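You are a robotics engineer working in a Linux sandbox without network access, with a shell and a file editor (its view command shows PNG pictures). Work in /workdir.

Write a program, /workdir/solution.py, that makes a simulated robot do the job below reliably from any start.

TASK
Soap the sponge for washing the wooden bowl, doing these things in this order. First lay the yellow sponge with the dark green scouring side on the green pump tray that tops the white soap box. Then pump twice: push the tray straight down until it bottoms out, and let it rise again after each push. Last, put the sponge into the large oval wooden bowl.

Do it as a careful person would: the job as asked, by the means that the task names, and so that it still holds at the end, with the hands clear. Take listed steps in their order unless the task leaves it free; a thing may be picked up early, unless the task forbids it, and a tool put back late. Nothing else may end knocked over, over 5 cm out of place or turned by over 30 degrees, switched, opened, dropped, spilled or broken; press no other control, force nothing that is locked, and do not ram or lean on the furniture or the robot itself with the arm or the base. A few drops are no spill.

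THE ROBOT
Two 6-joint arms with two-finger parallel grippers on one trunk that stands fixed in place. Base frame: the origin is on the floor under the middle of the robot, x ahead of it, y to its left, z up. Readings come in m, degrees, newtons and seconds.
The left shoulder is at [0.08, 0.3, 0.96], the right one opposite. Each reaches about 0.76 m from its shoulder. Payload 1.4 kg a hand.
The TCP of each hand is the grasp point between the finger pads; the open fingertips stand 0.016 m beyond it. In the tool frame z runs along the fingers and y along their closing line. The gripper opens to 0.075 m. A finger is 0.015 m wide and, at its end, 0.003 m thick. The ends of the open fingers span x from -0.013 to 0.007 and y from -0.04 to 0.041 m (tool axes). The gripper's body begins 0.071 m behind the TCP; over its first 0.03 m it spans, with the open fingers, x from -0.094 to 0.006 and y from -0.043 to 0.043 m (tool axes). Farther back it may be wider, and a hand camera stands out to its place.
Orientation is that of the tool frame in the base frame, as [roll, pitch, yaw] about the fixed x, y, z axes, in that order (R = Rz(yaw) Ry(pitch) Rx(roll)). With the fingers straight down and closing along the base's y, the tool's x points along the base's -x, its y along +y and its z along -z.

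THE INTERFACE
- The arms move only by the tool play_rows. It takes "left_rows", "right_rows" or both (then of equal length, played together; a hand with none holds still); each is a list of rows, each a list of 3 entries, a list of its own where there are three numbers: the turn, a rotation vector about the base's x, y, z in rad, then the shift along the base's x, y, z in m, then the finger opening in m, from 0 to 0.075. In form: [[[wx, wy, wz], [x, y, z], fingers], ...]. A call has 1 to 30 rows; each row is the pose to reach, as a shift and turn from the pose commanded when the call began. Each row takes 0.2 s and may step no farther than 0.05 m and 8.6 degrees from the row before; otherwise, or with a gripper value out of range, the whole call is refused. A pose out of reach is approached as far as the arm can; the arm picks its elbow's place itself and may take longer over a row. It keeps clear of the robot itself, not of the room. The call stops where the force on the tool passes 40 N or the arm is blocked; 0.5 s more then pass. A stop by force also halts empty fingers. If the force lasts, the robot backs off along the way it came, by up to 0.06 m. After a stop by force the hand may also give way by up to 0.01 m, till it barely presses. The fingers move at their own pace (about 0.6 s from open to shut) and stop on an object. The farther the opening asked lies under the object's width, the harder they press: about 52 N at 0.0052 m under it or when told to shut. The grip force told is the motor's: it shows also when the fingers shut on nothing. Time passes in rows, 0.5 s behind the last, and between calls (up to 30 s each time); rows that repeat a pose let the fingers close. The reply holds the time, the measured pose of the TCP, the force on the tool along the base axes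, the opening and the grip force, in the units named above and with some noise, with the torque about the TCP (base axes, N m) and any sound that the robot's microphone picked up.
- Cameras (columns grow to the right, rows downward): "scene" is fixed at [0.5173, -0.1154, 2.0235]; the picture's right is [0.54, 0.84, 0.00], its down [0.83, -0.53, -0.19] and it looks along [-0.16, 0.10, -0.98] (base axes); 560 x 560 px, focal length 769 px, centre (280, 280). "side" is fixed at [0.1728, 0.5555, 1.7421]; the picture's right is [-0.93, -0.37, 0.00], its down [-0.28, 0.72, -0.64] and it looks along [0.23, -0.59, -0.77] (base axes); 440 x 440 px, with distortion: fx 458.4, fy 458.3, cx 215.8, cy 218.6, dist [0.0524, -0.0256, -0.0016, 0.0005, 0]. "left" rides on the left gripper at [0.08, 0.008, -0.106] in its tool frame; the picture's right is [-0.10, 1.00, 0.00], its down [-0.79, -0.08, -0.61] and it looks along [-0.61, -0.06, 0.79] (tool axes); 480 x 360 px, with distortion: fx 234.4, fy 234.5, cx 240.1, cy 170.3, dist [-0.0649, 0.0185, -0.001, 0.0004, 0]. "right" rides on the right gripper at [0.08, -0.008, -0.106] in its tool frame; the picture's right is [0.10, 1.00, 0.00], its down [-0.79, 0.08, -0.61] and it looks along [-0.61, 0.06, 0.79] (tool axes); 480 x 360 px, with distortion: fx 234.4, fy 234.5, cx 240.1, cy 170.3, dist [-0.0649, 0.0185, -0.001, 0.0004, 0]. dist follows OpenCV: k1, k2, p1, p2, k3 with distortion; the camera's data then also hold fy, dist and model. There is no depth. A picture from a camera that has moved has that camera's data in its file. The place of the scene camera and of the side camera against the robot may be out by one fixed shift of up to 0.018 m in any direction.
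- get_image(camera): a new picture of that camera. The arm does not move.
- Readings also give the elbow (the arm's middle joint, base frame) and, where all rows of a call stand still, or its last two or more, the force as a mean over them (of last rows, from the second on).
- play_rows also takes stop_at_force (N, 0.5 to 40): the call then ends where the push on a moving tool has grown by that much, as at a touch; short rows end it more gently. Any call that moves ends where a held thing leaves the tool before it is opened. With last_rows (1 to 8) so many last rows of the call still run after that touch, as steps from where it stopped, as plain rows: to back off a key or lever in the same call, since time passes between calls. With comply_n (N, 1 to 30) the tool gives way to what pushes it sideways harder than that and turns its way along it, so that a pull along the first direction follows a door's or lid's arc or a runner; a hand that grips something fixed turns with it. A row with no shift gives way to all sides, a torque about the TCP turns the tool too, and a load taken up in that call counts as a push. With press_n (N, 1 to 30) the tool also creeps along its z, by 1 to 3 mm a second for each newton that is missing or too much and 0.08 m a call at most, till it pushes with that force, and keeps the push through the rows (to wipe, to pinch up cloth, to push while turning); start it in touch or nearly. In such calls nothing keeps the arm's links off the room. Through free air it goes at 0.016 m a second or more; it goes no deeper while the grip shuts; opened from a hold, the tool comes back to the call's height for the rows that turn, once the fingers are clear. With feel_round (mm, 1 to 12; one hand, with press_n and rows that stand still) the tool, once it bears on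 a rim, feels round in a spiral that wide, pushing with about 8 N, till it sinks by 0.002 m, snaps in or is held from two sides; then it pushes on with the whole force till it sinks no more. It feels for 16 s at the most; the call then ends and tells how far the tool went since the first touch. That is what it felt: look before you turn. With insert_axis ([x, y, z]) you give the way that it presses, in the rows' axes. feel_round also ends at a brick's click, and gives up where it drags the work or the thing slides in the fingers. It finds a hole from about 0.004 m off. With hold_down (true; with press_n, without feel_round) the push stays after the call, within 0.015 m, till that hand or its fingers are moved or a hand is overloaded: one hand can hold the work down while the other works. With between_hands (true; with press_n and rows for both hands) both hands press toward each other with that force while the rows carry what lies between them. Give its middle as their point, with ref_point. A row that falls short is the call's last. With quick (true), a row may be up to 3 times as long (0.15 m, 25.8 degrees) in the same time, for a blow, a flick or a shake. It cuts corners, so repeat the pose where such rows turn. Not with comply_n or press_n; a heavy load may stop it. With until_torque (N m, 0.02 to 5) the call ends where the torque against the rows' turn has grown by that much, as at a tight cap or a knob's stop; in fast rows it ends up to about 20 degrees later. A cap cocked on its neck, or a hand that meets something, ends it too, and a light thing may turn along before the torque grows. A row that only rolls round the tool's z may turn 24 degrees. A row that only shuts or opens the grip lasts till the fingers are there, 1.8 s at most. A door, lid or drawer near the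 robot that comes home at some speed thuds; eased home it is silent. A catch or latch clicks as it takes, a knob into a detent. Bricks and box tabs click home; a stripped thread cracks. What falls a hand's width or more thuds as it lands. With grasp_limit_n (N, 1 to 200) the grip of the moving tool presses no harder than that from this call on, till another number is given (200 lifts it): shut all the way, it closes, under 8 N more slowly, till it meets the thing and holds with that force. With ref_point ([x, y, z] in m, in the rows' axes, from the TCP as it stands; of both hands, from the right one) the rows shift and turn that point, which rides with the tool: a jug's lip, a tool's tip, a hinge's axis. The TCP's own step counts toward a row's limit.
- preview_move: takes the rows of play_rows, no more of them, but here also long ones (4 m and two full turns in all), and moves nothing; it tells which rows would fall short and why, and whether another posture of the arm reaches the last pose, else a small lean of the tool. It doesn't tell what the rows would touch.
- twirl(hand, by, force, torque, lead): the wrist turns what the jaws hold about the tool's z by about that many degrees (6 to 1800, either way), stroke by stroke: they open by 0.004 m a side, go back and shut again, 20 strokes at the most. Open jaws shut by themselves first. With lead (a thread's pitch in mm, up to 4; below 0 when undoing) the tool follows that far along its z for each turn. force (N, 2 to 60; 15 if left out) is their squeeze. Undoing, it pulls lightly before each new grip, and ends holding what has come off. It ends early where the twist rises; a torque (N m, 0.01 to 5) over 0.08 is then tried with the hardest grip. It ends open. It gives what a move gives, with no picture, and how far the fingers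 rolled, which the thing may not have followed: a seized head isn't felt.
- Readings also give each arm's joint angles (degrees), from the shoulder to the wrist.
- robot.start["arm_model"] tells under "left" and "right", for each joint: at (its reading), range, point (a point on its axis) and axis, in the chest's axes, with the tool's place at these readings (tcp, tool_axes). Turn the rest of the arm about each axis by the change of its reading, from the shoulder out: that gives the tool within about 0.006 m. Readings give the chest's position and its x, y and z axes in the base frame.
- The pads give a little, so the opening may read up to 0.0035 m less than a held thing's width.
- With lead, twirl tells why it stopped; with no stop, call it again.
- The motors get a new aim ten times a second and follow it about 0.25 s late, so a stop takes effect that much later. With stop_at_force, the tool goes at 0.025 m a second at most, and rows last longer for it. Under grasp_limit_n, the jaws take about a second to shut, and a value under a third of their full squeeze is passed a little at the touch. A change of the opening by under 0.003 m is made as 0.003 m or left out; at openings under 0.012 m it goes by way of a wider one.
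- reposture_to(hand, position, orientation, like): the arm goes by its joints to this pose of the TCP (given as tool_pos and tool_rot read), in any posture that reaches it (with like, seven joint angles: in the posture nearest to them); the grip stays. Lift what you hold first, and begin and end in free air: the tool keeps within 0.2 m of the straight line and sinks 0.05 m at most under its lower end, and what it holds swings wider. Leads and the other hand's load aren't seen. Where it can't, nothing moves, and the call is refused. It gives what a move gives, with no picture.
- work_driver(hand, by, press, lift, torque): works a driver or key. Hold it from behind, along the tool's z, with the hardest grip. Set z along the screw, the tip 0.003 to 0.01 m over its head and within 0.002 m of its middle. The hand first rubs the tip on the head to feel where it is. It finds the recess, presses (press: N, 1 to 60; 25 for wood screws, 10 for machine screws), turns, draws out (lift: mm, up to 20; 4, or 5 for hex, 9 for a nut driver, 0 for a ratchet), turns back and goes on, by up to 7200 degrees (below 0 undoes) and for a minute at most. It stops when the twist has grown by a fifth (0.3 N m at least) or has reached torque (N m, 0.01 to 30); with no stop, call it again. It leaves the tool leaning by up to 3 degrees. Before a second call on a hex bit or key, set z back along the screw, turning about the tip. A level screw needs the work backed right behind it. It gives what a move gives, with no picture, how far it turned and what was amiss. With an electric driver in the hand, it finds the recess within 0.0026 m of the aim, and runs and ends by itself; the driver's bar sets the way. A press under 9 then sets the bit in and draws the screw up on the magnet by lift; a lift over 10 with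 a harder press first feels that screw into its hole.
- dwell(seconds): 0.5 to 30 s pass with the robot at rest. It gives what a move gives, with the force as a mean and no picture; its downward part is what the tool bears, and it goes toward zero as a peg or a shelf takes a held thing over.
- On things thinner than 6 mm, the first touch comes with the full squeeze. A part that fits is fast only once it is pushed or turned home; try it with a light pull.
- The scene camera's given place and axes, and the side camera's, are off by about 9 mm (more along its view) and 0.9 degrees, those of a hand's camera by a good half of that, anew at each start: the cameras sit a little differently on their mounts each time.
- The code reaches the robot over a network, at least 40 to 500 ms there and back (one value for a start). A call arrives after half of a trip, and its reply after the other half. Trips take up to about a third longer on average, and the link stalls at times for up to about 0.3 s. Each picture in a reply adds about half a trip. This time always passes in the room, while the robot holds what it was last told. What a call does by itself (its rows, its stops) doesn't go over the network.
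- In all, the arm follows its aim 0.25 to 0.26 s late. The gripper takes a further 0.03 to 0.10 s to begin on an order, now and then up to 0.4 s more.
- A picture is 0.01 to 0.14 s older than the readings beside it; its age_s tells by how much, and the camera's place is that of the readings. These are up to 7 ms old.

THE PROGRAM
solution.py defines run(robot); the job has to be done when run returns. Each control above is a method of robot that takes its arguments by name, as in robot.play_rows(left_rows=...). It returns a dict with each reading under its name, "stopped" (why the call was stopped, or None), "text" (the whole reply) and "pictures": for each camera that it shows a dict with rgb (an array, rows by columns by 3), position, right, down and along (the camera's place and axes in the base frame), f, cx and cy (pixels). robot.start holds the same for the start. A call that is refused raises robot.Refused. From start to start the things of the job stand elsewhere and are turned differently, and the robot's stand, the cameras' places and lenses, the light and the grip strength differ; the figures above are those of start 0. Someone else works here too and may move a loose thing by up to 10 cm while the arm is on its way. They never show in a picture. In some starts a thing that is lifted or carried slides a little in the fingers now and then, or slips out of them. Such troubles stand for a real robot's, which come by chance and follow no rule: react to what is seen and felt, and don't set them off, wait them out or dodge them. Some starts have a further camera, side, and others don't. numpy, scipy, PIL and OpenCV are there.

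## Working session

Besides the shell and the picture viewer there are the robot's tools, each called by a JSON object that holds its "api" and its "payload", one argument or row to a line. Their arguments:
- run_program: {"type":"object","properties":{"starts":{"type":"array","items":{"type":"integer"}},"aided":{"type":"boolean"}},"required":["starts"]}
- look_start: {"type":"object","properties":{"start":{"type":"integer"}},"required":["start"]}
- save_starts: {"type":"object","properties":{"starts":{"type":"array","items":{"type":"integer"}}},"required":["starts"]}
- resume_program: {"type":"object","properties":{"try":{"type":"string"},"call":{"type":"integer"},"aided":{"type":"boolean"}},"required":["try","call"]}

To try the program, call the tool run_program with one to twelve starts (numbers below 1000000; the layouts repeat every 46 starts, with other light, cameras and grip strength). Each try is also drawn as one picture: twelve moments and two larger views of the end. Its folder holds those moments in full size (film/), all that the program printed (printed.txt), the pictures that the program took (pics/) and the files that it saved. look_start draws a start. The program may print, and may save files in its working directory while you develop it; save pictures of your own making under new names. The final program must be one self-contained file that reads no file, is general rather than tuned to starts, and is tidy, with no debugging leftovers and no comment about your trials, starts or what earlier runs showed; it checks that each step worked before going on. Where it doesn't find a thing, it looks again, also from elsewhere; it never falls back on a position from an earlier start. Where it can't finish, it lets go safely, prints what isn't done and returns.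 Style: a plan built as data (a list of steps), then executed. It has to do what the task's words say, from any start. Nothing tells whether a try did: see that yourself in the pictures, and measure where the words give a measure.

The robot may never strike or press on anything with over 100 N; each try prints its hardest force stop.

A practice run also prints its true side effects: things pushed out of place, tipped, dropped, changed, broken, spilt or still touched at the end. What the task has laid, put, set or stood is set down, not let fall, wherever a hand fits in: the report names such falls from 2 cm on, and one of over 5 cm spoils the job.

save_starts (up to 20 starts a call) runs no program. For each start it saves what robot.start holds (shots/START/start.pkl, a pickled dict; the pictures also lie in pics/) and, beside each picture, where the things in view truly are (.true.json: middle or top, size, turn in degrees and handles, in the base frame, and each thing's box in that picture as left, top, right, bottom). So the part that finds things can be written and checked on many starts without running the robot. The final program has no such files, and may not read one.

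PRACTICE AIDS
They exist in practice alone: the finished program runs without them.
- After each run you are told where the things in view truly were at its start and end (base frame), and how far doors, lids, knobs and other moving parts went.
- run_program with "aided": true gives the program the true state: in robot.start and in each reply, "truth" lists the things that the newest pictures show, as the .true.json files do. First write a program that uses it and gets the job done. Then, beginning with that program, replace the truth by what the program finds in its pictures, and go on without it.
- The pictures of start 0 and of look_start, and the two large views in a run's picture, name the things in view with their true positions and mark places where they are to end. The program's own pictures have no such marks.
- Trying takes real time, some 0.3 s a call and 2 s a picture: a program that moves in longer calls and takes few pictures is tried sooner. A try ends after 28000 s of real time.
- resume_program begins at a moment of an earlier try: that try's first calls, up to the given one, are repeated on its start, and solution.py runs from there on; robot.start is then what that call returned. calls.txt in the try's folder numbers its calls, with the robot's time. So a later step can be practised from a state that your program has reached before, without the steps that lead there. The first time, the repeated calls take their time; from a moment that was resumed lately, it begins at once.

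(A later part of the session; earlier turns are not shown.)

```bash
cd /workdir; cat k_see.py k_eyes.py
```

```text
# ---------------------------------------------------------------- finding things
def slab(size, middle=0.0):
    """Points on a block with rounded edges."""
    round_, up = grid(np.radians([0, 45, 90]), np.radians([0, 45, 90]))
    radii = np.array([0.005, 0.005, 0.002])
    corner = size / 2 - radii + radii * np.column_stack([np.cos(up) * np.cos(round_), np.cos(up) * np.sin(round_), np.sin(up)])
    signs = np.column_stack(grid([-1, 1], [-1, 1], [-1, 1]))
    return np.unique((signs[:, None] * corner).reshape(-1, 3).round(6), axis=0) + middle * UP


def bowl_shell():
    ring, angle = grid(np.arange(len(BOWL_OUTSIDE[0])), np.radians(np.arange(0, 360, 10)))
    reach, height = np.array(BOWL_OUTSIDE)[:, ring]
    return np.column_stack([reach * BOWL[0] / 2 * np.cos(angle), reach * BOWL[1] / 2 * np.sin(angle), height])


SHAPES = {"pad": slab(SPONGE * [1, 1, 0.25], SPONGE[2] * 0.375), "sponge": slab(SPONGE),
          "tray": slab(TRAY, BOX[2] - TRAY[2] / 2), "bowl": bowl_shell()}
STANDING = np.array([0.08, 0.08, 0.002, 0.015, 0.015, 1.0])
LYING, ON_EDGE = Pose(SPONGE[2] / 2 * UP, np.eye(3)), Pose(SPONGE[1] / 2 * UP, turn(0, np.pi / 2))
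LEANING = [Pose(0.042 * UP, turn(1, np.radians(slope))) for slope in (-42, 42)]
ON_WORKTOP = Pose(WORKTOP * UP, np.eye(3))
SPONGE_STANCES = [ON_WORKTOP @ way for way in [LYING, ON_EDGE, LYING.shifted(BOX * UP), ON_EDGE.shifted(BOX * UP), *LEANING]]
SHOWN_BY = {"sponge": ("pad", "sponge"), "box": ("tray",), "bowl": ("bowl",)}


def masks(view, shape, soaped):
    """Masks, by several thresholds, in one of which the shape should stand out. Soap turns the sponge pale green."""
    green = view.coloured(70, 175, 0.15, 0.08)
    red = view.rgb[..., 0] / view.white
    if shape == "bowl":
        return [view.coloured(26, *limits) for limits in ((44, 0.6, 0.4), (42, 0.5, 0.5), (39, 0.42, 0.6), (39, 0.66, 0.55))]
    if shape == "tray":
        return [green & (red > level) for level in (0.17, 0.26, 0.34)]
    if soaped:
        pale = view.rgb[..., 0] / (view.rgb[..., 1] + 1e-3)
        return [green & (pale > level) & (red > 0.17) for level in (0.45, 0.56, 0.6, 0.64, 0.68, 0.72)] * (shape == "sponge")
    pads = [green & (red < level) for level in (0.2, 0.28, 0.4, 0.6)]
    return pads if shape == "pad" else [pad | view.coloured(40, 100, sat, 0.2) for pad, sat in zip(pads, (0.45, 0.55, 0.5, 0.45))]


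def opened(mask, width):
    return cv2.morphologyEx(mask.astype(np.uint8), cv2.MORPH_OPEN, np.ones((width, width), np.uint8))


def blobs(view, shape, soaped, rest, near):
    """Patches of the shape's colour over the worktop that have about its size; a carried sponge does not part them."""
    found = []
    size = np.ptp(SHAPES[shape], axis=0)
    for mask in masks(view, shape, soaped):
        mask = opened(mask & ~view.carried, 3 if view.tool is None else 5)
        _, parts, stats, _ = cv2.connectedComponentsWithStats(mask, connectivity=4)
        joined = cv2.connectedComponents(mask | view.carried, connectivity=4)[1]
        patches = [parts == label for label in np.flatnonzero(stats[:, cv2.CC_STAT_AREA] > 60)[1:]]
        parted = [patch for patch in patches if joined[patch][0] in joined[view.carried][:1]]
        for blob in patches + [a | b for a, b in itertools.combinations(parted, 2)]:
            area = blob.sum()
            height = rest + SHAPES[shape][:, 2].mean()
            place = view.on_level(np.argwhere(blob).mean(0)[::-1], height, near and near.pos)[0]
            share = area * (view.depth(place) / view.focal[0]) ** 2 / (size[0] * size[1])
            if (0.04 < share < 3 and 0.2 < place[0] < 1.1 and -0.7 < place[1] < 0.6
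                    and (near is None or np.linalg.norm((place - near.pos)[:2]) < 0.2)
                    and all(np.sum(blob ^ other) > 0.04 * area for other, _ in found)):
                found.append((blob, place))
    return found


@dataclass
class Sighting:
    view: View
    thing: str
    shape: str
    edge: np.ndarray
    pose: Pose = None
    skew: Pose = None
    merit: float = 0.0

    @property
    def silhouette(self):
        return self.view.silhouette((self.skew @ self.pose).carry(SHAPES[self.shape]))


def adjust(sightings, guesses, doubt=STANDING):
    """Poses of the things and skews of the views that best explain the outlines, and what is left unexplained."""
    views = list({id(s.view): s.view for s in sightings}.values())

    def unpack(x):
        x = x[len(sightings):].reshape(-1, 6)
        poses = {name: Pose(guesses[name].pos + step[:3], spin_of(step[3:]) @ guesses[name].rot)
                 for name, step in zip(guesses, x * doubt)}
        return poses, {id(view): view.skew(error) for view, error in zip(views, x[len(guesses):])}

    def residuals(x, slack):
        poses, skews = unpack(x)
        parts = [x]
        for s, halo in zip(sightings, x):
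            corners = s.view.project_flat((skews[id(s.view)] @ poses[s.thing]).carry(SHAPES[s.shape]))
            off = (outside_by(corners, s.edge) + 1.5 * halo) / (0.8 + 0.006 * np.ptp(s.edge, axis=0).max()) / slack
            parts.append(np.sign(off) * np.sqrt(np.log1p(off ** 2) * 60 / max(len(off), 60)))
        return np.concatenate(parts)

    x = np.zeros(len(sightings) + 6 * (len(guesses) + len(views)))
    for slack in (20, 5, 1):
        x = least_squares(residuals, x, args=(slack,), ftol=3e-3 if slack > 1 else 1e-3, xtol=1e-3, max_nfev=20).x
    return *unpack(x), np.sum(residuals(x, 1) ** 2)


def fit_outline(sighting, blob, hidden, guess, doubt):
    """The sighting with the pose that suits its outline best, and a merit from 0 to 1 for how well that explains the blob."""
    view = sighting.view
    poses, skews, unexplained = adjust([sighting], {sighting.thing: guess}, doubt)
    fitted = replace(sighting, pose=poses[sighting.thing], skew=skews[id(view)])
    corners = (fitted.skew @ fitted.pose).carry(SHAPES[sighting.shape])
    whole = view.silhouette(corners)
    overlap = np.sum(blob & whole) / np.sum(blob | (whole & ~hidden))
    flat = view.project_flat(corners).astype(np.float32)
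    share = min(np.sum(blob) / cv2.contourArea(flat[hull_order(flat)]), 1)
    fitted.merit = overlap ** 3 * share ** 0.5 * np.exp(-unexplained / 100)
    if sighting.shape == "bowl":
        fitted.merit *= min(np.median(view.val[blob]) / view.white / 0.75, 1) ** 3
    return fitted


def sightings_in(view, thing, stances, soaped=False, near=None, doubt=STANDING):
    """Every patch that may show the thing in one of the stances (poses over the origin), the most telling first."""
    found = []
    for stance, shape in [(stance, shape) for stance in stances for shape in SHOWN_BY[thing][-1 if stance.rot[2, 2] < 0.5 else 0:]]:
        for blob, place in blobs(view, shape, soaped, stance.pos[2], near):
            hidden = view.hidden & ~blob
            if shape == "tray":
                hidden |= view.coloured(40, 100, 0.5, 0.3)
            if shape == "bowl" and view.tool is None:
                hidden |= view.ahead > view.ahead[blob].max() - 0.012
            sighting = Sighting(view, thing, shape, view.outline(blob, hidden))
            if len(sighting.edge) < 25:
                continue
            guesses = [Pose(place * [1, 1, 0], turn(2, yaw)) @ stance for yaw in np.radians(np.arange(0, 180, 15))]
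            misses = [np.abs(outside_by(view.project_flat(g.carry(SHAPES[shape])), sighting.edge)).mean() for g in guesses]
            for guess in [guesses[np.argmin(misses)]] + [near] * (near is not None):
                fitted = fit_outline(sighting, blob, hidden, guess, doubt)
                if near is not None:
                    moved = np.linalg.norm((fitted.pose.pos - near.pos)[:2])
                    fitted.merit *= (0.8 + 0.2 * np.exp(-(moved / 0.01) ** 2)) * (1 - 0.4 * np.sin(fitted.pose.yaw - near.yaw) ** 2)
                found.append(fitted)
    return sorted(found, key=lambda s: -s.merit)


def contrast(view, likeness, pixels, across):
    """How clearly each of these outline pixels parts a thing's colours from others; NaN where it cannot be seen."""
    inside, outside = (view.sample(likeness, pixels + side * across) for side in (-1, 1))
    seen = np.all((pixels > 0) & (pixels < view.val.shape[::-1]), -1)
    seen &= (view.sample(view.hidden.astype(np.float32), pixels + across) == 0) | ((inside > 0.3) & ~view.carried.any())
    return np.where(seen, np.clip((inside - outside) / 0.15, -1, 1) * np.minimum(inside / 0.45, 1), np.nan)


NUDGES = np.column_stack(grid(*[np.arange(-0.012, 0.0121, 0.0015)] * 3))


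def nudge(view, shape, soaped, pose):
    """The small shift that lays the shape's outline best on the picture, and how well it then covers its colours."""
    likeness = view.mint if soaped and shape == "sponge" else np.mean(masks(view, shape, False), 0, dtype=np.float32)
    rim, normal = view.rim(pose.carry(SHAPES[shape]), 200)
    across = normal * np.minimum(0.003 * view.focal[0] / np.maximum(view.depth(rim), 0.02), 15)[:, None]
    seen = np.isfinite(contrast(view, likeness, view.project(rim)[None], across)[0]) & (view.depth(rim) > 0.02)
    if seen.sum() < 12:
        return np.zeros(3), 0.0
    fits = np.nan_to_num(contrast(view, likeness, view.project(rim[seen] + NUDGES[:, None]), across[seen]), nan=0.4).mean(1)
    weights = np.exp(fits / 0.03 - np.sum((NUDGES / 0.008) ** 2, 1))
    shift = weights @ NUDGES / weights.sum()
    parts = cv2.connectedComponents(opened((likeness > 0.3) & ~view.hidden, 5))[1]

    def overlap(lengthwise):
        whole = view.silhouette(pose.shifted(shift + lengthwise * pose.rot[:, 0]).carry(SHAPES[shape])) & ~view.hidden
        blob = np.isin(parts, parts[whole]) & (parts > 0)
        return np.sum(blob & whole) / max(np.sum(blob | whole), 1)

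    shows_an_end = overlap(0) > max(overlap(-0.04), overlap(0.04)) + 0.05
    return shift, overlap(0) * shows_an_end


def soaped_sponge_near(view, guess):
    """Thresholds hardly part the soaped sponge from the tray, so its outline is tried out round a guessed pose."""
    rng = np.random.default_rng(0)
    best = guess[None]
    for scale, reach, count in ((1.0, 4.5, 30000), (0.4, 3.5, 6000), (0.2, 2.5, 4000), (0.1, 2.5, 3000)):
        steps = rng.normal(0, scale, (count, 6)) * [0.012, 0.012, 0.01, 0.04, 0.04, 0.09]
        parents = best[np.arange(count) % len(best.pos)]
        trials = Pose(parents.pos + steps[:, :3], spin_of(steps[:, 3:]) @ parents.rot)
        rim, normal = view.rim(best[0].carry(SHAPES["sponge"]), 60)
        pixels = view.project(trials.carry(best[0].local(rim)))
        fits = np.nan_to_num(contrast(view, view.mint, pixels, reach * normal), nan=0.5).mean(1)
        best = trials[np.argsort(-fits)[:30]]
    blob = view.silhouette(best[0].carry(SHAPES["sponge"]))
    if fits.max() < 0.8 or blob.sum() < 500:
        return []
    hidden = view.hidden & (view.mint < 0.3)
    sighting = Sighting(view, "sponge", "sponge", view.outline(blob, hidden))
    start = Pose(np.append(best.pos[0, :2], guess.pos[2]), turn(2, best[0].yaw - guess.yaw) @ guess.rot)
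    return [replace(fit_outline(sighting, blob, hidden, start, STANDING), merit=fits.max() ** 4)] if len(sighting.edge) > 25 else []


def soaped_sightings_in(view, stances, near):
    if near is None:
        return sightings_in(view, "sponge", stances, True)
    return soaped_sponge_near(view, near) or [
        fine for rough in sightings_in(view, "sponge", stances, True, near)[:1] for fine in soaped_sponge_near(view, rough.pose)]


def alike(pose, other):
    """Whether two poses have about the same slant."""
    return abs(pose.rot[:, 2] @ other.rot[:, 2]) > 0.85


def agreeing(sightings):
    """Of one thing's sightings, the set from different views that tells the most about one place."""
    def backing(anchor):
        best = {}
        for s in sightings:
            rays = np.array([anchor.pose.pos, (s.skew @ s.pose).pos]) - s.view.pos
            lengths = np.linalg.norm(rays, axis=1)
            apart = np.linalg.norm(rays[0] / lengths[0] - rays[1] / lengths[1])
            if (apart < 2.5 * s.view.doubt[3] + 0.05 / lengths[1] and abs(np.sin(s.pose.yaw - anchor.pose.yaw)) < 0.5
                    and abs(s.pose.pos[2] - anchor.pose.pos[2]) < 0.008 and alike(s.pose, anchor.pose)):
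                best.setdefault(id(s.view), s)
        return [anchor] + [s for key, s in best.items() if key != id(anchor.view)]

    def weight(group):
        mirrored = np.exp(-(max(-group[0].pose.pos[1] - 0.36, 0) / 0.1) ** 2)
        return sum(s.merit ** 2 for s in group) * mirrored * (1.0 if group[0].view.tool is None else 0.8)

    sightings = sorted((s for s in sightings if s.merit > 0.2), key=lambda s: -s.merit)
    return max(map(backing, sightings), key=weight, default=[])


def front_edge(view, behind):
    """Where the bright worktop ends towards the robot, searched for from a line that is known to lie on it."""
    x = np.arange(behind + 0.03, 0.2, -0.005)
    points = np.column_stack(grid(x, np.linspace(-0.25, 0.15, 21), WORKTOP)).reshape(len(x), -1, 3)
    pixels = view.project(points)
    seen = np.all((pixels > 0) & (pixels < view.val.shape[::-1]), -1) & (view.sample(view.hidden.astype(np.float32), pixels) == 0)
    light = view.sample(view.val, pixels)
    bright = seen & (light > 0.6 * np.percentile(light[:6], 70))
    dark = np.sum(seen & ~bright, 1) > np.maximum(2 * bright.sum(1), 4)
    return x[dark.argmax()] if dark.any() else np.nan


def looks_pale(sighting):
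    """Whether a sighting has the colour of the soaped sponge, or of the tray."""
    view = sighting.view
    whole = sighting.silhouette & ~view.hidden
    red, green = view.rgb[..., 0], view.rgb[..., 1]
    pale = view.coloured(80, 175, 0.15, 0.35) & (red > 0.55 * green) & (red > 0.28 * view.white)
    return np.sum(whole & pale) > 0.7 * np.sum(whole)


def shows_hole(sighting):
    """Whether a sighting has a dot in it, like the soap hole in the bare tray."""
    view = sighting.view
    radius = int(0.006 * view.focal[0] / max(view.depth(sighting.pose.pos), 0.05)) + 1
    ring = cv2.circle(np.zeros((2 * radius + 1,) * 2, np.uint8), (radius, radius), radius, 1)
    red = np.log(view.rgb[..., 0] + 0.01)
    inner = sighting.silhouette & (cv2.erode(view.coloured(80, 175, 0.15, 0.15).astype(np.uint8), ring) > 0)
    return np.any(inner & (np.maximum(cv2.erode(red, ring) - red, red - cv2.dilate(red, ring)) > 0.37))


def coincide(sighting, other):
    """Whether two sightings show the same patch of one picture."""
    if sighting.view is not other.view:
        return False
    patch, other_patch = sighting.silhouette, other.silhouette
    return np.sum(patch & other_patch) > 0.5 * np.sum(patch | other_patch)


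def stance_of(pose):
    """A pose without its place and turn on the worktop."""
    return Pose(pose.pos * UP, turn(2, -pose.yaw) @ pose.rot)


class Eyes:
    """Takes pictures and keeps the room up to date from them."""

    def __init__(self, link, arms, room):
        self.link, self.arms, self.room = link, arms, room
        pictures = link.state["pictures"]
        self.fixed = [camera for camera in pictures if camera not in HANDS]
        self.mount = {hand: arms[hand].reading.inverted() @ camera_pose(pictures[hand]) for hand in HANDS}
        self.mount_score = {hand: -20 * np.sum(MOUNT_SHIFTS ** 2, 1) for hand in HANDS}
        self.soaped = False

    def view(self, camera):
        picture = self.link.picture(camera)
        if camera in HANDS:
            pose = camera_pose(picture).shifted(-SAG * UP)
            view = View(picture, pose, pose @ self.mount[camera].inverted())
            if self.arms[camera]["finger_gap"] > OPEN - 0.002:
                self.mount_score[camera] += np.maximum(fingertip_fit(view), 0) ** 2
            view.pos = view.pos + view.tool.rot @ MOUNT_SHIFTS[self.mount_score[camera].argmax()]
        else:
            view = View(picture, camera_pose(picture))
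        for hand, arm in self.arms.items():
            tool = view.tool if hand == camera else arm.tool
            centres, radii = arm_balls(tool, forward(hand, arm.joints)[2], arm["finger_gap"])
            view.hidden |= view.covered_by(centres, radii + (0.002 if hand == camera else 0.015))
            if arm.held is not None and view.depth(tool.pos) > 0.08:
                view.carried |= view.silhouette((tool @ arm.held).carry(slab(SPONGE + 0.008)))
        view.hidden |= view.carried
        return view

    def sightings(self, views, thing, stances, near=None):
        """The soaped sponge has nearly the tray's colour, so it is looked for only if no dry one shows clearly."""
        found = (s for view in views for s in sightings_in(view, thing, stances, near=near))
        if thing != "sponge":
            return list(found)
        found = [] if self.soaped else [s for s in found if not looks_pale(s)]
        if all(s.merit < 0.6 for s in found):
            found += [s for view in views for s in soaped_sightings_in(view, stances, near) if looks_pale(s) and not shows_hole(s)]
        return found

    def take_in(self, groups, views, doubt=STANDING):
        """Work out the things' poses and the hands' misreadings from agreeing sightings."""
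        poses, skews, _ = adjust(sum(groups.values(), []), {thing: group[0].pose for thing, group in groups.items()}, doubt)
        for thing, pose in poses.items():
            known = getattr(self.room, thing)
            half_turns = 0 if known is None else np.round((known.yaw - pose.yaw) / np.pi)
            setattr(self.room, thing, Pose(pose.pos, pose.rot @ turn(2, np.pi * half_turns)))
        for hand in HANDS:
            skew = skews.get(id(views.get(hand)))
            if skew is not None:
                shift = (skew @ views[hand].tool).pos - views[hand].tool.pos
                self.room.misread[hand] = Pose(shift + SAG * UP, skew.rot)
        if "sponge" in groups:
            self.soaped = self.soaped or any(s.merit > 0.6 and looks_pale(s) for s in groups["sponge"])
        self.link.robot.saw(self, groups, views) #DBG

    def find_sponge(self, views, box, bare_tray):
        """Agreeing sightings of the sponge, at the height of what it rests on. One that has been handled may rest in any way."""
        def possible(pose):
            return box is None or not afloat(pose, box, 0.03)

        stances = SPONGE_STANCES[:1] if self.room.sponge is None else SPONGE_STANCES
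        group = agreeing([s for s in self.sightings(views, "sponge", stances)
                          if possible(s.pose) and not any(coincide(s, tray) for tray in bare_tray)])
        if group and len(stances) > 1:
            free = adjust(group, {"sponge": group[0].pose}, STANDING + [0, 0, 0.05, 0, 0, 0])[0]["sponge"]
            rests = [free.shifted((way.pos - free.pos) * UP) for way in stances if abs(way.rot[2, 2] - free.rot[2, 2]) < 0.15]
            group[0].pose = min(filter(possible, rests), key=lambda rest: abs(rest.pos[2] - free.pos[2]), default=group[0].pose)
        return group

    def survey(self, with_sponge):
        """Look for the things anywhere on the worktop with all cameras; tells which were not found."""
        room = self.room
        views = {camera: self.view(camera) for camera in self.fixed + list(HANDS)}
        groups = {thing: agreeing(self.sightings(views.values(), thing, [ON_WORKTOP])) for thing in ("box", "bowl")}
        box = next((s.pose for s in groups["box"] if s.merit > 0.5), None)
        if with_sponge:
            groups["sponge"] = self.find_sponge(views.values(), box, groups["box"] * any(map(shows_hole, groups["box"])))
        covered = box is None and any(s.pose.pos[2] > WORKTOP + BOX[2] for s in groups.get("sponge", [])[:1])
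        if covered:
            del groups["box"]
        found = {thing: group for thing, group in groups.items() if group}
        if found:
            self.take_in(found, views)
        if covered and room.sponge.rot[2, 2] > 0.5 and not room.sponge_on_tray():
            room.box = room.box.shifted((room.sponge.pos - room.box.pos) * [1, 1, 0])
        if np.isinf(room.front) and room.box is not None and room.sponge is not None:
            nearest, room.left = min(room.box.pos[0], room.sponge.pos[0]), max(room.box.pos[1], room.sponge.pos[1])
            room.front = np.fmin(nearest, np.fmax.reduce([front_edge(views[camera], nearest) for camera in self.fixed]) + 0.06)
        return set(groups) - set(found)

    def close_up(self, thing, *cameras):
        """Look for a thing about where it was last seen; tells how far from there it lies."""
        known = getattr(self.room, thing)
        views = {camera: self.view(camera) for camera in cameras}
        found = self.sightings(views.values(), thing, [stance_of(known)], known)
        group = agreeing(found)
        if not group:
            self.link.robot.saw(self, {}, views, found) #DBG
            raise Setback(f"the {thing} is not to be seen where it was")
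        first, doubt = group[0], STANDING
        turned = (first.pose.yaw - known.yaw + np.pi / 2) % np.pi - np.pi / 2
        if abs(turned) < 0.3 and np.linalg.norm(first.pose.pos - known.pos) < 0.03:
            first.pose, doubt = Pose(first.pose.pos, turn(2, -turned) @ first.pose.rot), np.append(STANDING[:5], 0.06)
        self.take_in({thing: group}, views, doubt)
        pose = getattr(self.room, thing)
        setattr(self.room, thing, Pose(pose.pos * [1, 1, 0], turn(2, pose.yaw)) @ stance_of(known))
        return np.linalg.norm((pose.pos - known.pos)[:2])

    def glance(self, thing, hand):
        """The small shift at which a hand's camera sees the thing, or None if it is not about where it should be."""
        view, tool = self.view(hand), self.arms[hand].tool
        shift, overlap = nudge(view, SHOWN_BY[thing][-1], self.soaped, view.tool @ tool.inverted() @ getattr(self.room, thing))
        self.link.robot.glanced(self, hand, thing, view, shift, overlap) #DBG
        return shift if overlap > (0.75 if thing == "box" else 0.45) else None

    def bowl_has_stayed(self):
        """Whether the fixed cameras still see the bowl where it was."""
        known = self.room.bowl
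        try:
            if self.close_up("bowl", *self.fixed) < 0.025:
                self.room.bowl = known
                return True
        except Setback:
            pass
        return False

    def sees_sponge_in_bowl(self, hand):
        """Whether a camera sees some square centimetres of the sponge's green through the bowl's opening."""
        rim = self.room.bowl.carry(SHAPES["bowl"][SHAPES["bowl"][:, 2] > BOWL[2] - 0.001])
        for camera in [hand] + self.fixed:
            view = self.view(camera)
            green = opened(view.silhouette(rim) & view.coloured(70, 175, 0.2, 0.2) & ~view.hidden, 3)
            print("  in bowl", camera, (1e4 * green.sum() * (view.depth(self.room.bowl.pos) / view.focal[0]) ** 2).round(1)) #DBG
            if green.sum() * (view.depth(self.room.bowl.pos) / view.focal[0]) ** 2 > 6e-4:
                return True
        return False
```

```bash
cd /workdir; cat k_plan.py k_move.py
```

```text
# ---------------------------------------------------------------- choosing poses
HOVER = 0.06
TILTS = np.radians(np.arange(-60, 61, 10))
SLANTS, SLANT_COST = np.radians([0, -10, 10, -20, 20]), 12.0
TRAY_FACE = np.column_stack(grid(np.linspace(-0.5, 0.5, 5) * TRAY[0], np.linspace(-0.5, 0.5, 4) * TRAY[1], BOX[2]))


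def strain(room, hand, tool, gap, held=None, touching=False):
    """Cost of tool poses: infinite out of reach or in collision, higher near either."""
    q, slack = room.joints_for(hand, tool)
    cost = np.full(slack.shape, np.inf)
    near = (slack > np.radians(3)) & (q[..., 2] > LEAST_ELBOW + np.radians(1))
    free = room.clearance(hand, q[near], gap, held)[1]
    tips, rest = free[:, :4].min(1), free[:, 4:].min(1)
    value = (np.maximum(1 - np.degrees(slack[near]) / 12, 0) ** 2 + np.maximum((50 - np.degrees(q[near][:, 2])) / 18, 0) ** 2
             + 2 * np.maximum(1 - rest / 0.015, 0) ** 2)
    cost[near] = np.where((rest > 0) & (touching | (tips > 0)), value, np.inf)
    return cost


def way_out(tool, sponge):
    """Direction in which the open hand leaves the sponge: up and back along its length."""
    length = sponge.rot[..., 0]
    lean = np.sum(tool.rot[..., 2] * length, -1, keepdims=True)
    way = sponge.rot[..., 2] - 0.6 * lean * length
    return way / np.linalg.norm(way, axis=-1, keepdims=True)


def over(sponge, grasp, height):
    tool = sponge @ grasp
    return tool.shifted(height * way_out(tool, sponge))


def grasp_poses(heading, tilt, roll, back):
    """The fingertips reach equally deep at any tilt, and are centred at any roll."""
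    rot = tool_axes(heading, tilt, roll)
    height = 0.011 * np.cos(tilt) - 0.005 + 0.03 * np.abs(np.sin(roll))
    return Pose(np.column_stack([-back * np.cos(heading), -0.014 * rot[:, 1, 2], height]), rot)


def grasp_set():
    """Tool poses in the sponge's frame that close across its width, their costs, and the holds that they come to."""
    heading, tilt, roll, back = grid([0, np.pi], TILTS, np.radians([-12, -6, 0, 6, 12]), [-0.026, -0.013, 0.0, 0.013, 0.026])
    sees_end_only = np.degrees(tilt) > 55
    cost = (np.degrees(roll) / 4.5) ** 2 + (back / 0.022) ** 2 + ((np.degrees(tilt) - 10) / 50) ** 2 + 1.5 * sees_end_only
    kinds, kind_of = np.unique([tilt, back], axis=1, return_inverse=True)
    holds = grasp_poses(0 * kinds[0], kinds[0], 0 * kinds[0], kinds[1]).inverted()
    return grasp_poses(heading, tilt, roll, back), cost, holds, kind_of


GRASPS, GRASP_COST, HOLDS, HOLD_OF = grasp_set()


def access(room, hand, sponge, grasps=GRASPS, hover=HOVER):
    """Cost of coming to the sponge (one pose or many) with each grasp and leaving it again."""
    sponge = Pose(sponge.pos[..., None, :], sponge.rot[..., None, :, :])
    return strain(room, hand, sponge @ grasps, OPEN) + 0.5 * strain(room, hand, over(sponge, grasps, hover), OPEN)


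def aslant(cost):
    """Costs of laying the sponge down with each grasp, from those of access: one end of it may come down first."""
    slant = np.abs(TILTS[:, None] - TILTS)
    extra = np.where(slant < SLANTS.max() + 0.01, SLANT_COST * slant, np.inf)
    by_tilt = cost.reshape(len(cost), 2, 1, len(TILTS), len(GRASP_COST) // (2 * len(TILTS)))
    return np.min(by_tilt + extra[..., None], -2).reshape(cost.shape)


def laying(room, arm, seats, seat_cost):
    """The best of these seats for the sponge in an arm's hand, and the sponge's pose for letting go there; or None."""
    poses = seats[:, None] @ Pose(np.abs(SLANTS)[:, None] * SPONGE[0] / 4 * UP, turn(1, SLANTS))
    cost = access(room, arm.hand, poses, arm.held.inverted()[None], hover=0.02)[..., 0] + SLANT_COST * np.abs(SLANTS) + seat_cost[:, None]
    if np.isinf(cost.min(initial=np.inf)):
        return None
    seat, slant = np.unravel_index(cost.argmin(), cost.shape)
    print("seat", seat, np.degrees(SLANTS[slant]).round(), cost.min().round(1)) #DBG
    return seats[seat], poses[seat, slant]


def tray_seats(room):
    """Poses of the sponge on the tray, with the cost of lying askew."""
    skew = np.radians([0, -12, 12, -25, 25, -45, 45, -68, 68, 90])
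    skew = np.concatenate([skew, skew + np.pi])
    seat = room.box.pos + UP * (BOX[2] + SPONGE[2] / 2)
    return Pose(np.tile(seat, (len(skew), 1)), turn(2, room.box.yaw + skew)), 9 * np.abs(np.sin(skew))


def worktop_seats(room):
    """Poses of the sponge on free worktop."""
    x, y = grid(np.arange(0.34, 0.62, 0.04), np.arange(-0.25, 0.2, 0.06))
    places = np.column_stack([x, y, np.full(len(x), WORKTOP + SPONGE[2] / 2)])
    places = places[room.is_free(places, 0.075)]
    index, yaw = grid(np.arange(len(places)), np.radians(np.arange(0, 360, 30)))
    return Pose(places[index], turn(2, yaw))


def hangs(sponge):
    """1 where the sponge hangs by its end, 0 where it is more nearly level."""
    return np.clip((np.abs(sponge.rot[..., 2, 0]) - 0.8) / 0.08, 0, 1)


def bowl_settling(sponge):
    """How far the sponge's middle sinks when it is let go at these poses (in the bowl's frame), and how far it rolls."""
    azimuth = np.arctan2(sponge.rot[..., 1, 0], sponge.rot[..., 0, 0])
    along, across = grid([-1.0, 1.0], [-1.0, 1.0])
    corners = np.column_stack([along, across, -np.ones(4)]) * (SPONGE / 2 - [0.003, 0.003, 0])
    pitch = roll = 0 * azimuth
    for _ in range(6):
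        rot = turn(2, azimuth) @ turn(1, pitch) @ turn(0, roll)
        points = Pose(sponge.pos * [1, 1, 0], rot).carry(corners)
        rise = np.interp(bowl_reach(points), *BOWL_INSIDE) - points[..., 2]
        pitch, roll = pitch - 0.5 * rise @ along / (2 * SPONGE[0]), roll + 0.5 * rise @ across / (2 * SPONGE[1])
    normal, reach = rot[..., 2], bowl_reach(sponge.pos)
    misfit = np.degrees(np.arccos(np.minimum(np.abs(np.sum(normal * sponge.rot[..., 2], -1)), 1)))
    slope = np.degrees(np.arccos(normal[..., 2]))
    tumbles = np.clip(np.max([(misfit - 20) / 30, (slope - 38) / 15, (reach - 0.6) / 0.1, hangs(sponge)], 0), 0, 1)
    stands = np.clip((np.abs(sponge.rot[..., 2, 0]) - 0.94) / 0.04, 0, 1) * np.clip((0.5 - reach) / 0.2, 0, 1)
    floor = BOWL_INSIDE[1][0] + SPONGE[2] / 2 + 0.003 + 0.012 * stands
    drop = sponge.pos[..., 2] - (rise.mean(-1) * (1 - tumbles) + floor * tumbles)
    return drop, np.sum(normal * sponge.rot[..., 1], -1) * (1 - hangs(sponge))


def bowl_cost(room, tool, held):
    """Cost of letting go at these tool poses. A sponge that rolls as it settles may wedge between the open fingers."""
    sponge = room.bowl.inverted() @ tool @ held
    balls = sponge_balls()
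    gap = (bowl_distance(sponge.carry(balls[:, :3])) - balls[:, 3]).min(-1)
    drop, roll = bowl_settling(sponge)
    reach, finger_under = bowl_reach(sponge.pos), tool.rot[..., 2, 1]
    cost = (400 * np.maximum(drop - 0.006, 0) + 1500 * np.maximum(-gap, 0) + 200 * np.maximum(sponge.pos[..., 2] - 0.045, 0)
            + 30 * roll ** 2 + 14 * finger_under ** 2 + 4 * reach ** 2)
    return np.where(reach < 0.8, cost, np.inf)


def bowl_release(room, hand, holds, breed=12):
    """For each hold (the sponge's pose in the tool), the best tool pose to let go in the bowl, and its cost."""
    def tools(spec):
        pos = room.bowl.carry(spec[..., :3])
        out = pos - arm_base(hand)
        return Pose(pos, tool_axes(np.arctan2(out[..., 1], out[..., 0]) + spec[..., 3], spec[..., 4], 0.0, spec[..., 5]))

    rng = np.random.default_rng(0)
    span = np.array([0.15, 0.10, 0.05, 0.4, 0.7, 2.0])
    spec = rng.uniform(-1, 1, (60000, 6)) * span + [0, 0, 0.078, 0, 0.8, 0]
    spec = spec[bowl_reach(spec) < 0.85]
    spec = spec[np.argsort(~np.isfinite(strain(room, hand, tools(spec), OPEN)), kind="stable")[:40 * breed]]
    spec = np.tile(spec, (len(holds.pos), 1, 1))
    for scale in 0.2 * 0.72 ** np.arange(9):
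        cost = strain(room, hand, tools(spec), OPEN) + bowl_cost(room, tools(spec), holds[:, None])
        best = np.take_along_axis(spec, np.argsort(cost)[:, :10, None], 1)
        fresh = np.repeat(best, breed, 1)
        spec = np.concatenate([best, fresh + rng.normal(0, scale, fresh.shape) * span], 1)
        if np.isinf(cost).all():
            break
    return tools(best[:, 0]), cost.min(1)


def bowl_exit(room, hand, tool):
    """The shift by which the open hand leaves the sponge in the bowl: back and up, but not along its closing line."""
    lift = np.array([0.3, 0.6, 1.0, 1.5, 2.5])
    ways = lift[:, None] * (UP - tool.rot[:, 1] * tool.rot[2, 1]) - tool.rot[:, 2]
    ways *= 0.07 / np.linalg.norm(ways, axis=1, keepdims=True)
    tools = Pose(tool.pos + np.array([0.2, 0.5, 1.0])[:, None, None] * ways, np.broadcast_to(tool.rot, (3, len(lift), 3, 3)))
    return ways[np.argmin(np.minimum(strain(room, hand, tools, OPEN, touching=True), 10).sum(0) + 0.5 * np.log(lift) ** 2)]


def press(room, hand, now):
    """Cost, hand and tool pose for pushing on the sponge's middle with shut fingertips, as upright as may be."""
    top = room.sponge.pos + UP * SPONGE[2] / 2
    tilt, spin = grid(np.radians(np.arange(0, 66, 5)), np.radians(np.arange(-90, 91, 15)))
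    rot = tool_axes(heading_of(top - arm_base(hand)), tilt, 0.0, spin)
    tools = Pose(top - 0.016 * rot[..., 2], rot)
    cost = (strain(room, hand, tools.shifted(-0.02 * UP), SHUT, touching=True) + strain(room, hand, tools.shifted(0.04 * UP), SHUT)
            + 6 * (1 - np.cos(tilt)) + 0.5 * angle_between(rot, now.rot) + 3 * np.linalg.norm(now.pos - top))
    return cost.min(), hand, tools[cost.argmin()]


def sweep(room, hand, quarter):
    """Cost, hand, tool pose in the sponge's frame, and pull for shifting the sponge by one of its four sides."""
    sponge = room.sponge
    side = turn(2, sponge.yaw + quarter * np.pi / 2)[:, 0]
    out, top = np.abs(np.array([side, UP]) @ sponge.rot) @ SPONGE / 2
    tilt, veer, spin = grid(np.radians(np.arange(10, 66, 5)), np.radians(np.arange(-45, 46, 15)), np.radians(np.arange(-90, 91, 30)))
    rot = tool_axes(heading_of(sponge.pos - arm_base(hand)) + veer, tilt, 0.0, spin)
    behind = out + 0.008 + 0.012 * np.maximum(rot[..., 2] @ side, 0) / np.cos(tilt)
    tools = Pose(sponge.pos + behind[:, None] * side + (top - 0.012) * UP - 0.016 * rot[..., 2], rot)
    bearing, length = grid(np.radians([-30, -15, 0, 15, 30]), [0.06, 0.09, 0.12])
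    pulls = -length[:, None] * (turn(2, bearing) @ side)
    ends = Pose(sponge.pos + pulls, np.tile(turn(2, sponge.yaw), (len(pulls), 1, 1)))
    onward = np.min([access(room, taker, ends) + GRASP_COST for taker in HANDS], (0, 2))
    clear = room.is_free(ends.pos, 0.05) & (room.room_at(sponge.pos + pulls / 2) > 0.03)
    outcome = np.where(clear, np.minimum(onward, 20) + 8 * bearing ** 2 - 20 * length + 100 * out, np.inf)
    way = np.array([sum(strain(room, hand, tools.shifted(share * pull), SHUT) for share in (0, 0.5, 1)) for pull in pulls])
    cost = way + outcome[:, None] + strain(room, hand, tools.shifted(0.026 * UP), SHUT) + veer ** 2 + 4 * tilt
    pull, tool = np.unravel_index(cost.argmin(), cost.shape)
    return cost.min(), hand, sponge.inverted() @ tools[tool], pulls[pull]


def vantage(room, hand, near, held, mount, points, reach, steep):
    """A tool pose not far from near, in which the hand's camera looks down on the points past fingers and sponge."""
    shift = RANDOM.uniform([-1, -1, 0.3], [1, 1, 1.2], (20000, 3)) * reach
    swing = RANDOM.normal(0, 2 * reach, (20000, 3)) * RANDOM.uniform(0, 1, (20000, 1))
    tools = Pose(near.pos + shift, spin_of(swing) @ near.rot)
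    cameras = tools @ mount
    rays = points - cameras.pos[:, None]
    rays /= np.linalg.norm(rays, axis=-1, keepdims=True)
    local = rays @ cameras.rot
    seen = np.all(np.abs(local[..., :2]) < [0.92, 0.64] * local[..., 2:], -1)
    centres, radii = arm_balls(mount.inverted(), np.zeros((5, 3)), OPEN if held is None else PINCH, held)
    for centre, radius in zip(centres, radii + 0.01):
        if centre[2] > 1.2 * radius:
            seen &= local @ centre < np.sqrt(centre @ centre - radius ** 2)
    grazing = np.maximum(rays[..., 2].mean(1) + steep, 0)
    cost = (strain(room, hand, tools, OPEN, held) + 15 * (1 - seen.mean(1)) + 15 * grazing + 60 * np.maximum(room.front - tools.pos[:, 0], 0)
            + (2 * np.linalg.norm(shift, axis=1) + 0.4 * np.linalg.norm(swing, axis=1)) / reach)
    if np.isinf(cost.min()):
        raise Setback(f"the {hand} arm has no place to look from")
    return tools[cost.argmin()]


# ---------------------------------------------------------------- moving
def eased(count):
    """Shares of the way for so many rows, gentle at both ends."""
    t = np.arange(1, count + 1) / count
    return t - np.sin(2 * np.pi * t) / (2 * np.pi) * 0.8


def route(room, hand, start, goal, gap, held):
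    """Dense joint path from start to goal, bent to keep clear of everything; a held sponge stays low over the worktop."""
    rng = np.random.default_rng(0)
    t = np.linspace(0, 1, 33)[:, None]
    bumps = np.stack([np.sin(np.pi * t), np.sin(2 * np.pi * t), np.sin(np.pi * t) ** 0.5])[..., 0]
    spread = np.array([0.5, 0.25, 0.25])[:, None] * [0.3, 0.5, 0.5, 0.5, 0.4, 0.6]

    def paths(weights):
        return start + (goal - start) * t + bumps.T @ weights

    def rate(q):
        centres, free = room.clearance(hand, q, gap, held, with_sponge=held is None)
        allowed = np.minimum(np.minimum(free[:, :1] + 0.25 * t, free[:, -1:] + 0.25 * (1 - t)), 0.035)
        short = np.maximum(allowed - free, 0).max(2)
        past = np.maximum(np.maximum(JOINT_LOW + 0.03 - q, q - JOINT_HIGH + 0.03), 0)[:, 1:-1].sum((1, 2))
        straight = np.maximum(np.minimum(0.6, q[:, [0, -1], 2].min(1))[:, None] - q[..., 2], 0).sum(1)
        length = np.linalg.norm(np.diff(centres, axis=1), axis=-1).mean(2).sum(1)
        x, _, z = np.moveaxis(centres[:, :, 0], -1, 0)
        astray = np.maximum(z - z[:, [0, -1]].max(), 0) + 2 * np.maximum(x[:, [0, -1]].min() - x, 0)
        cost = length + 3 * astray.mean(1) * (held is not None) + 600 * (short ** 2).sum(1) + 5 * past + straight
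        return cost, (np.minimum(allowed, 0) - free).max((1, 2))

    best = np.zeros((3, 6))
    for scale in (1.0, 0.5, 0.3, 0.2, 0.12, 0.07):
        weights = best + np.concatenate([np.zeros((1, 3, 6)), rng.normal(0, scale, (90, 3, 6)) * spread])
        cost, depth = rate(paths(weights))
        best = weights[cost.argmin()]
    if depth[cost.argmin()] > 0.008:
        raise Setback(f"no clear way for the {hand} arm")
    return paths(best)


class Arm:
    """One arm's controls, in terms of the hand's true pose as far as it is known."""

    def __init__(self, link, room, hand):
        self.link, self.room, self.hand = link, room, hand
        self.gap = OPEN
        self.held = None

    def __getitem__(self, reading):
        return np.array(self.link.state[f"{self.hand}_{reading}"], float)

    @property
    def reading(self):
        return Pose(self["tool_pos"], Rotation.from_euler("xyz", self["tool_rot"], degrees=True).as_matrix())

    @property
    def tool(self):
        return self.room.as_true(self.hand, self.reading)

    @property
    def joints(self):
        angles = np.radians(np.delete(self["joint angles"], 2) - [0, 0, 0, 0, 90, 0])
        return angles * [-SIDE[self.hand], 1, 1, 1, -SIDE[self.hand], -SIDE[self.hand]]

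    def play(self, readings, gap=None, rest=0):
        """Lead the hand through poses as the motors read them, a row each; tells why it was stopped, if it was."""
        self.gap = self.gap if gap is None else gap
        origin = self.reading
        order = list(range(len(readings.pos))) + [-1] * rest
        for first in range(0, len(order), 30):
            part = readings[order[first:first + 30]]
            turns = Rotation.from_matrix(part.rot @ origin.rot.T).as_rotvec()
            rows = [[w.tolist(), (p - origin.pos).tolist(), float(self.gap)] for w, p in zip(turns, part.pos)]
            stopped = self.link.play(self.hand, rows)
            if stopped:
                return stopped
            origin = part[-1]
        return None

    def reaches(self, tool):
        q, slack = self.room.joints_for(self.hand, tool)
        return (slack > 0) & (q[..., 2] > LEAST_ELBOW)

    def line(self, goal, step=0.01, gap=None, rest=0):
        """Go straight to a pose, or to one a little nearer the shoulder if it lies too far out."""
        nearer = np.arange(0, 0.05, 0.002)[:, None] * level_unit(arm_base(self.hand) - goal.pos)
        goal = goal.shifted(nearer[self.reaches(goal.shifted(nearer)).argmax()])
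        now, goal = self.reading, self.room.as_read(self.hand, goal)
        shift, swing = goal.pos - now.pos, Rotation.from_matrix(goal.rot @ now.rot.T).as_rotvec()
        share = eased(int(max(np.linalg.norm(shift) / step, np.linalg.norm(swing) / 0.06)) + 1)[:, None]
        return self.play(Pose(now.pos + share * shift, spin_of(share * swing) @ now.rot), gap, rest)

    def settle(self, goal, within, tries=3):
        """Take up what the soft joints have left short."""
        for _ in range(tries):
            if np.linalg.norm(goal.pos - self.tool.pos) < within and angle_between(goal.rot, self.tool.rot) < 0.03 + 3 * within:
                break
            self.check(self.line(goal, 0.005))

    def move(self, goal, within=0.002):
        self.check(self.line(goal, 0.008))
        self.settle(goal, within)

    def sink(self, goal, within=0.003):
        """Come down to a pose, or stay where the hand comes to rest below it; tells how much of the order is left unspent."""
        unspent = 0.0
        for _ in range(3):
            self.check(self.line(goal, 0.006))
            unspent += max(self.tool.pos[2] - goal.pos[2], 0)
            if self.tool.pos[2] < goal.pos[2] + within:
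                break
        return unspent

    def set_on(self, goal):
        """Come down until the load is borne, and stop leaning on it."""
        unspent = self.sink(goal)
        self.check(self.line(self.tool.shifted(unspent * UP)))

    def follow(self, path, gap=None, step=0.025):
        pos, rot, _ = forward(self.hand, path)
        effort = np.max([np.linalg.norm(np.diff(pos, axis=0), axis=1) / step, angle_between(rot[1:], rot[:-1]) / 0.075,
                         np.abs(np.diff(path, axis=0)).max(1) / 0.085], 0)
        done = np.append(0, np.cumsum(effort + 1e-6))
        marks = eased(int(done[-1]) + 2) * done[-1]
        q = np.column_stack([np.interp(marks, done, joint) for joint in path.T])
        return self.play(Pose(*forward(self.hand, q)[:2]), gap)

    def go(self, q, gap=None):
        """Travel to these joint angles, round whatever is in the way."""
        path = route(self.room, self.hand, self.joints, q, OPEN if self.held is None else PINCH, self.held)
        self.check(self.follow(path, gap))
        self.settle(self.room.as_true(self.hand, Pose(*forward(self.hand, q)[:2])), 0.008, 2)

    def grip(self, gap):
        self.play(self.reading[None], gap, rest=4)

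    def holding(self):
        return self["grip_force"] > 2.5 and self["finger_gap"] > 0.015

    def check(self, stopped):
        if self.held is not None and not self.holding():
            self.held = None
            self.grip(OPEN)
            raise Setback("the sponge slipped out of the hand")
        if stopped:
            raise Setback(f"the {self.hand} arm was stopped: {stopped}")


class Link:
    """The calls to the robot, and its latest readings."""

    def __init__(self, robot):
        self.robot = robot
        self.state = robot.start

    def play(self, hand, rows):
        self.state = self.robot.play_rows(**{f"{hand}_rows": rows})
        return self.state["stopped"]

    def picture(self, camera):
        return self.robot.get_image(camera=camera)["pictures"][camera]
```

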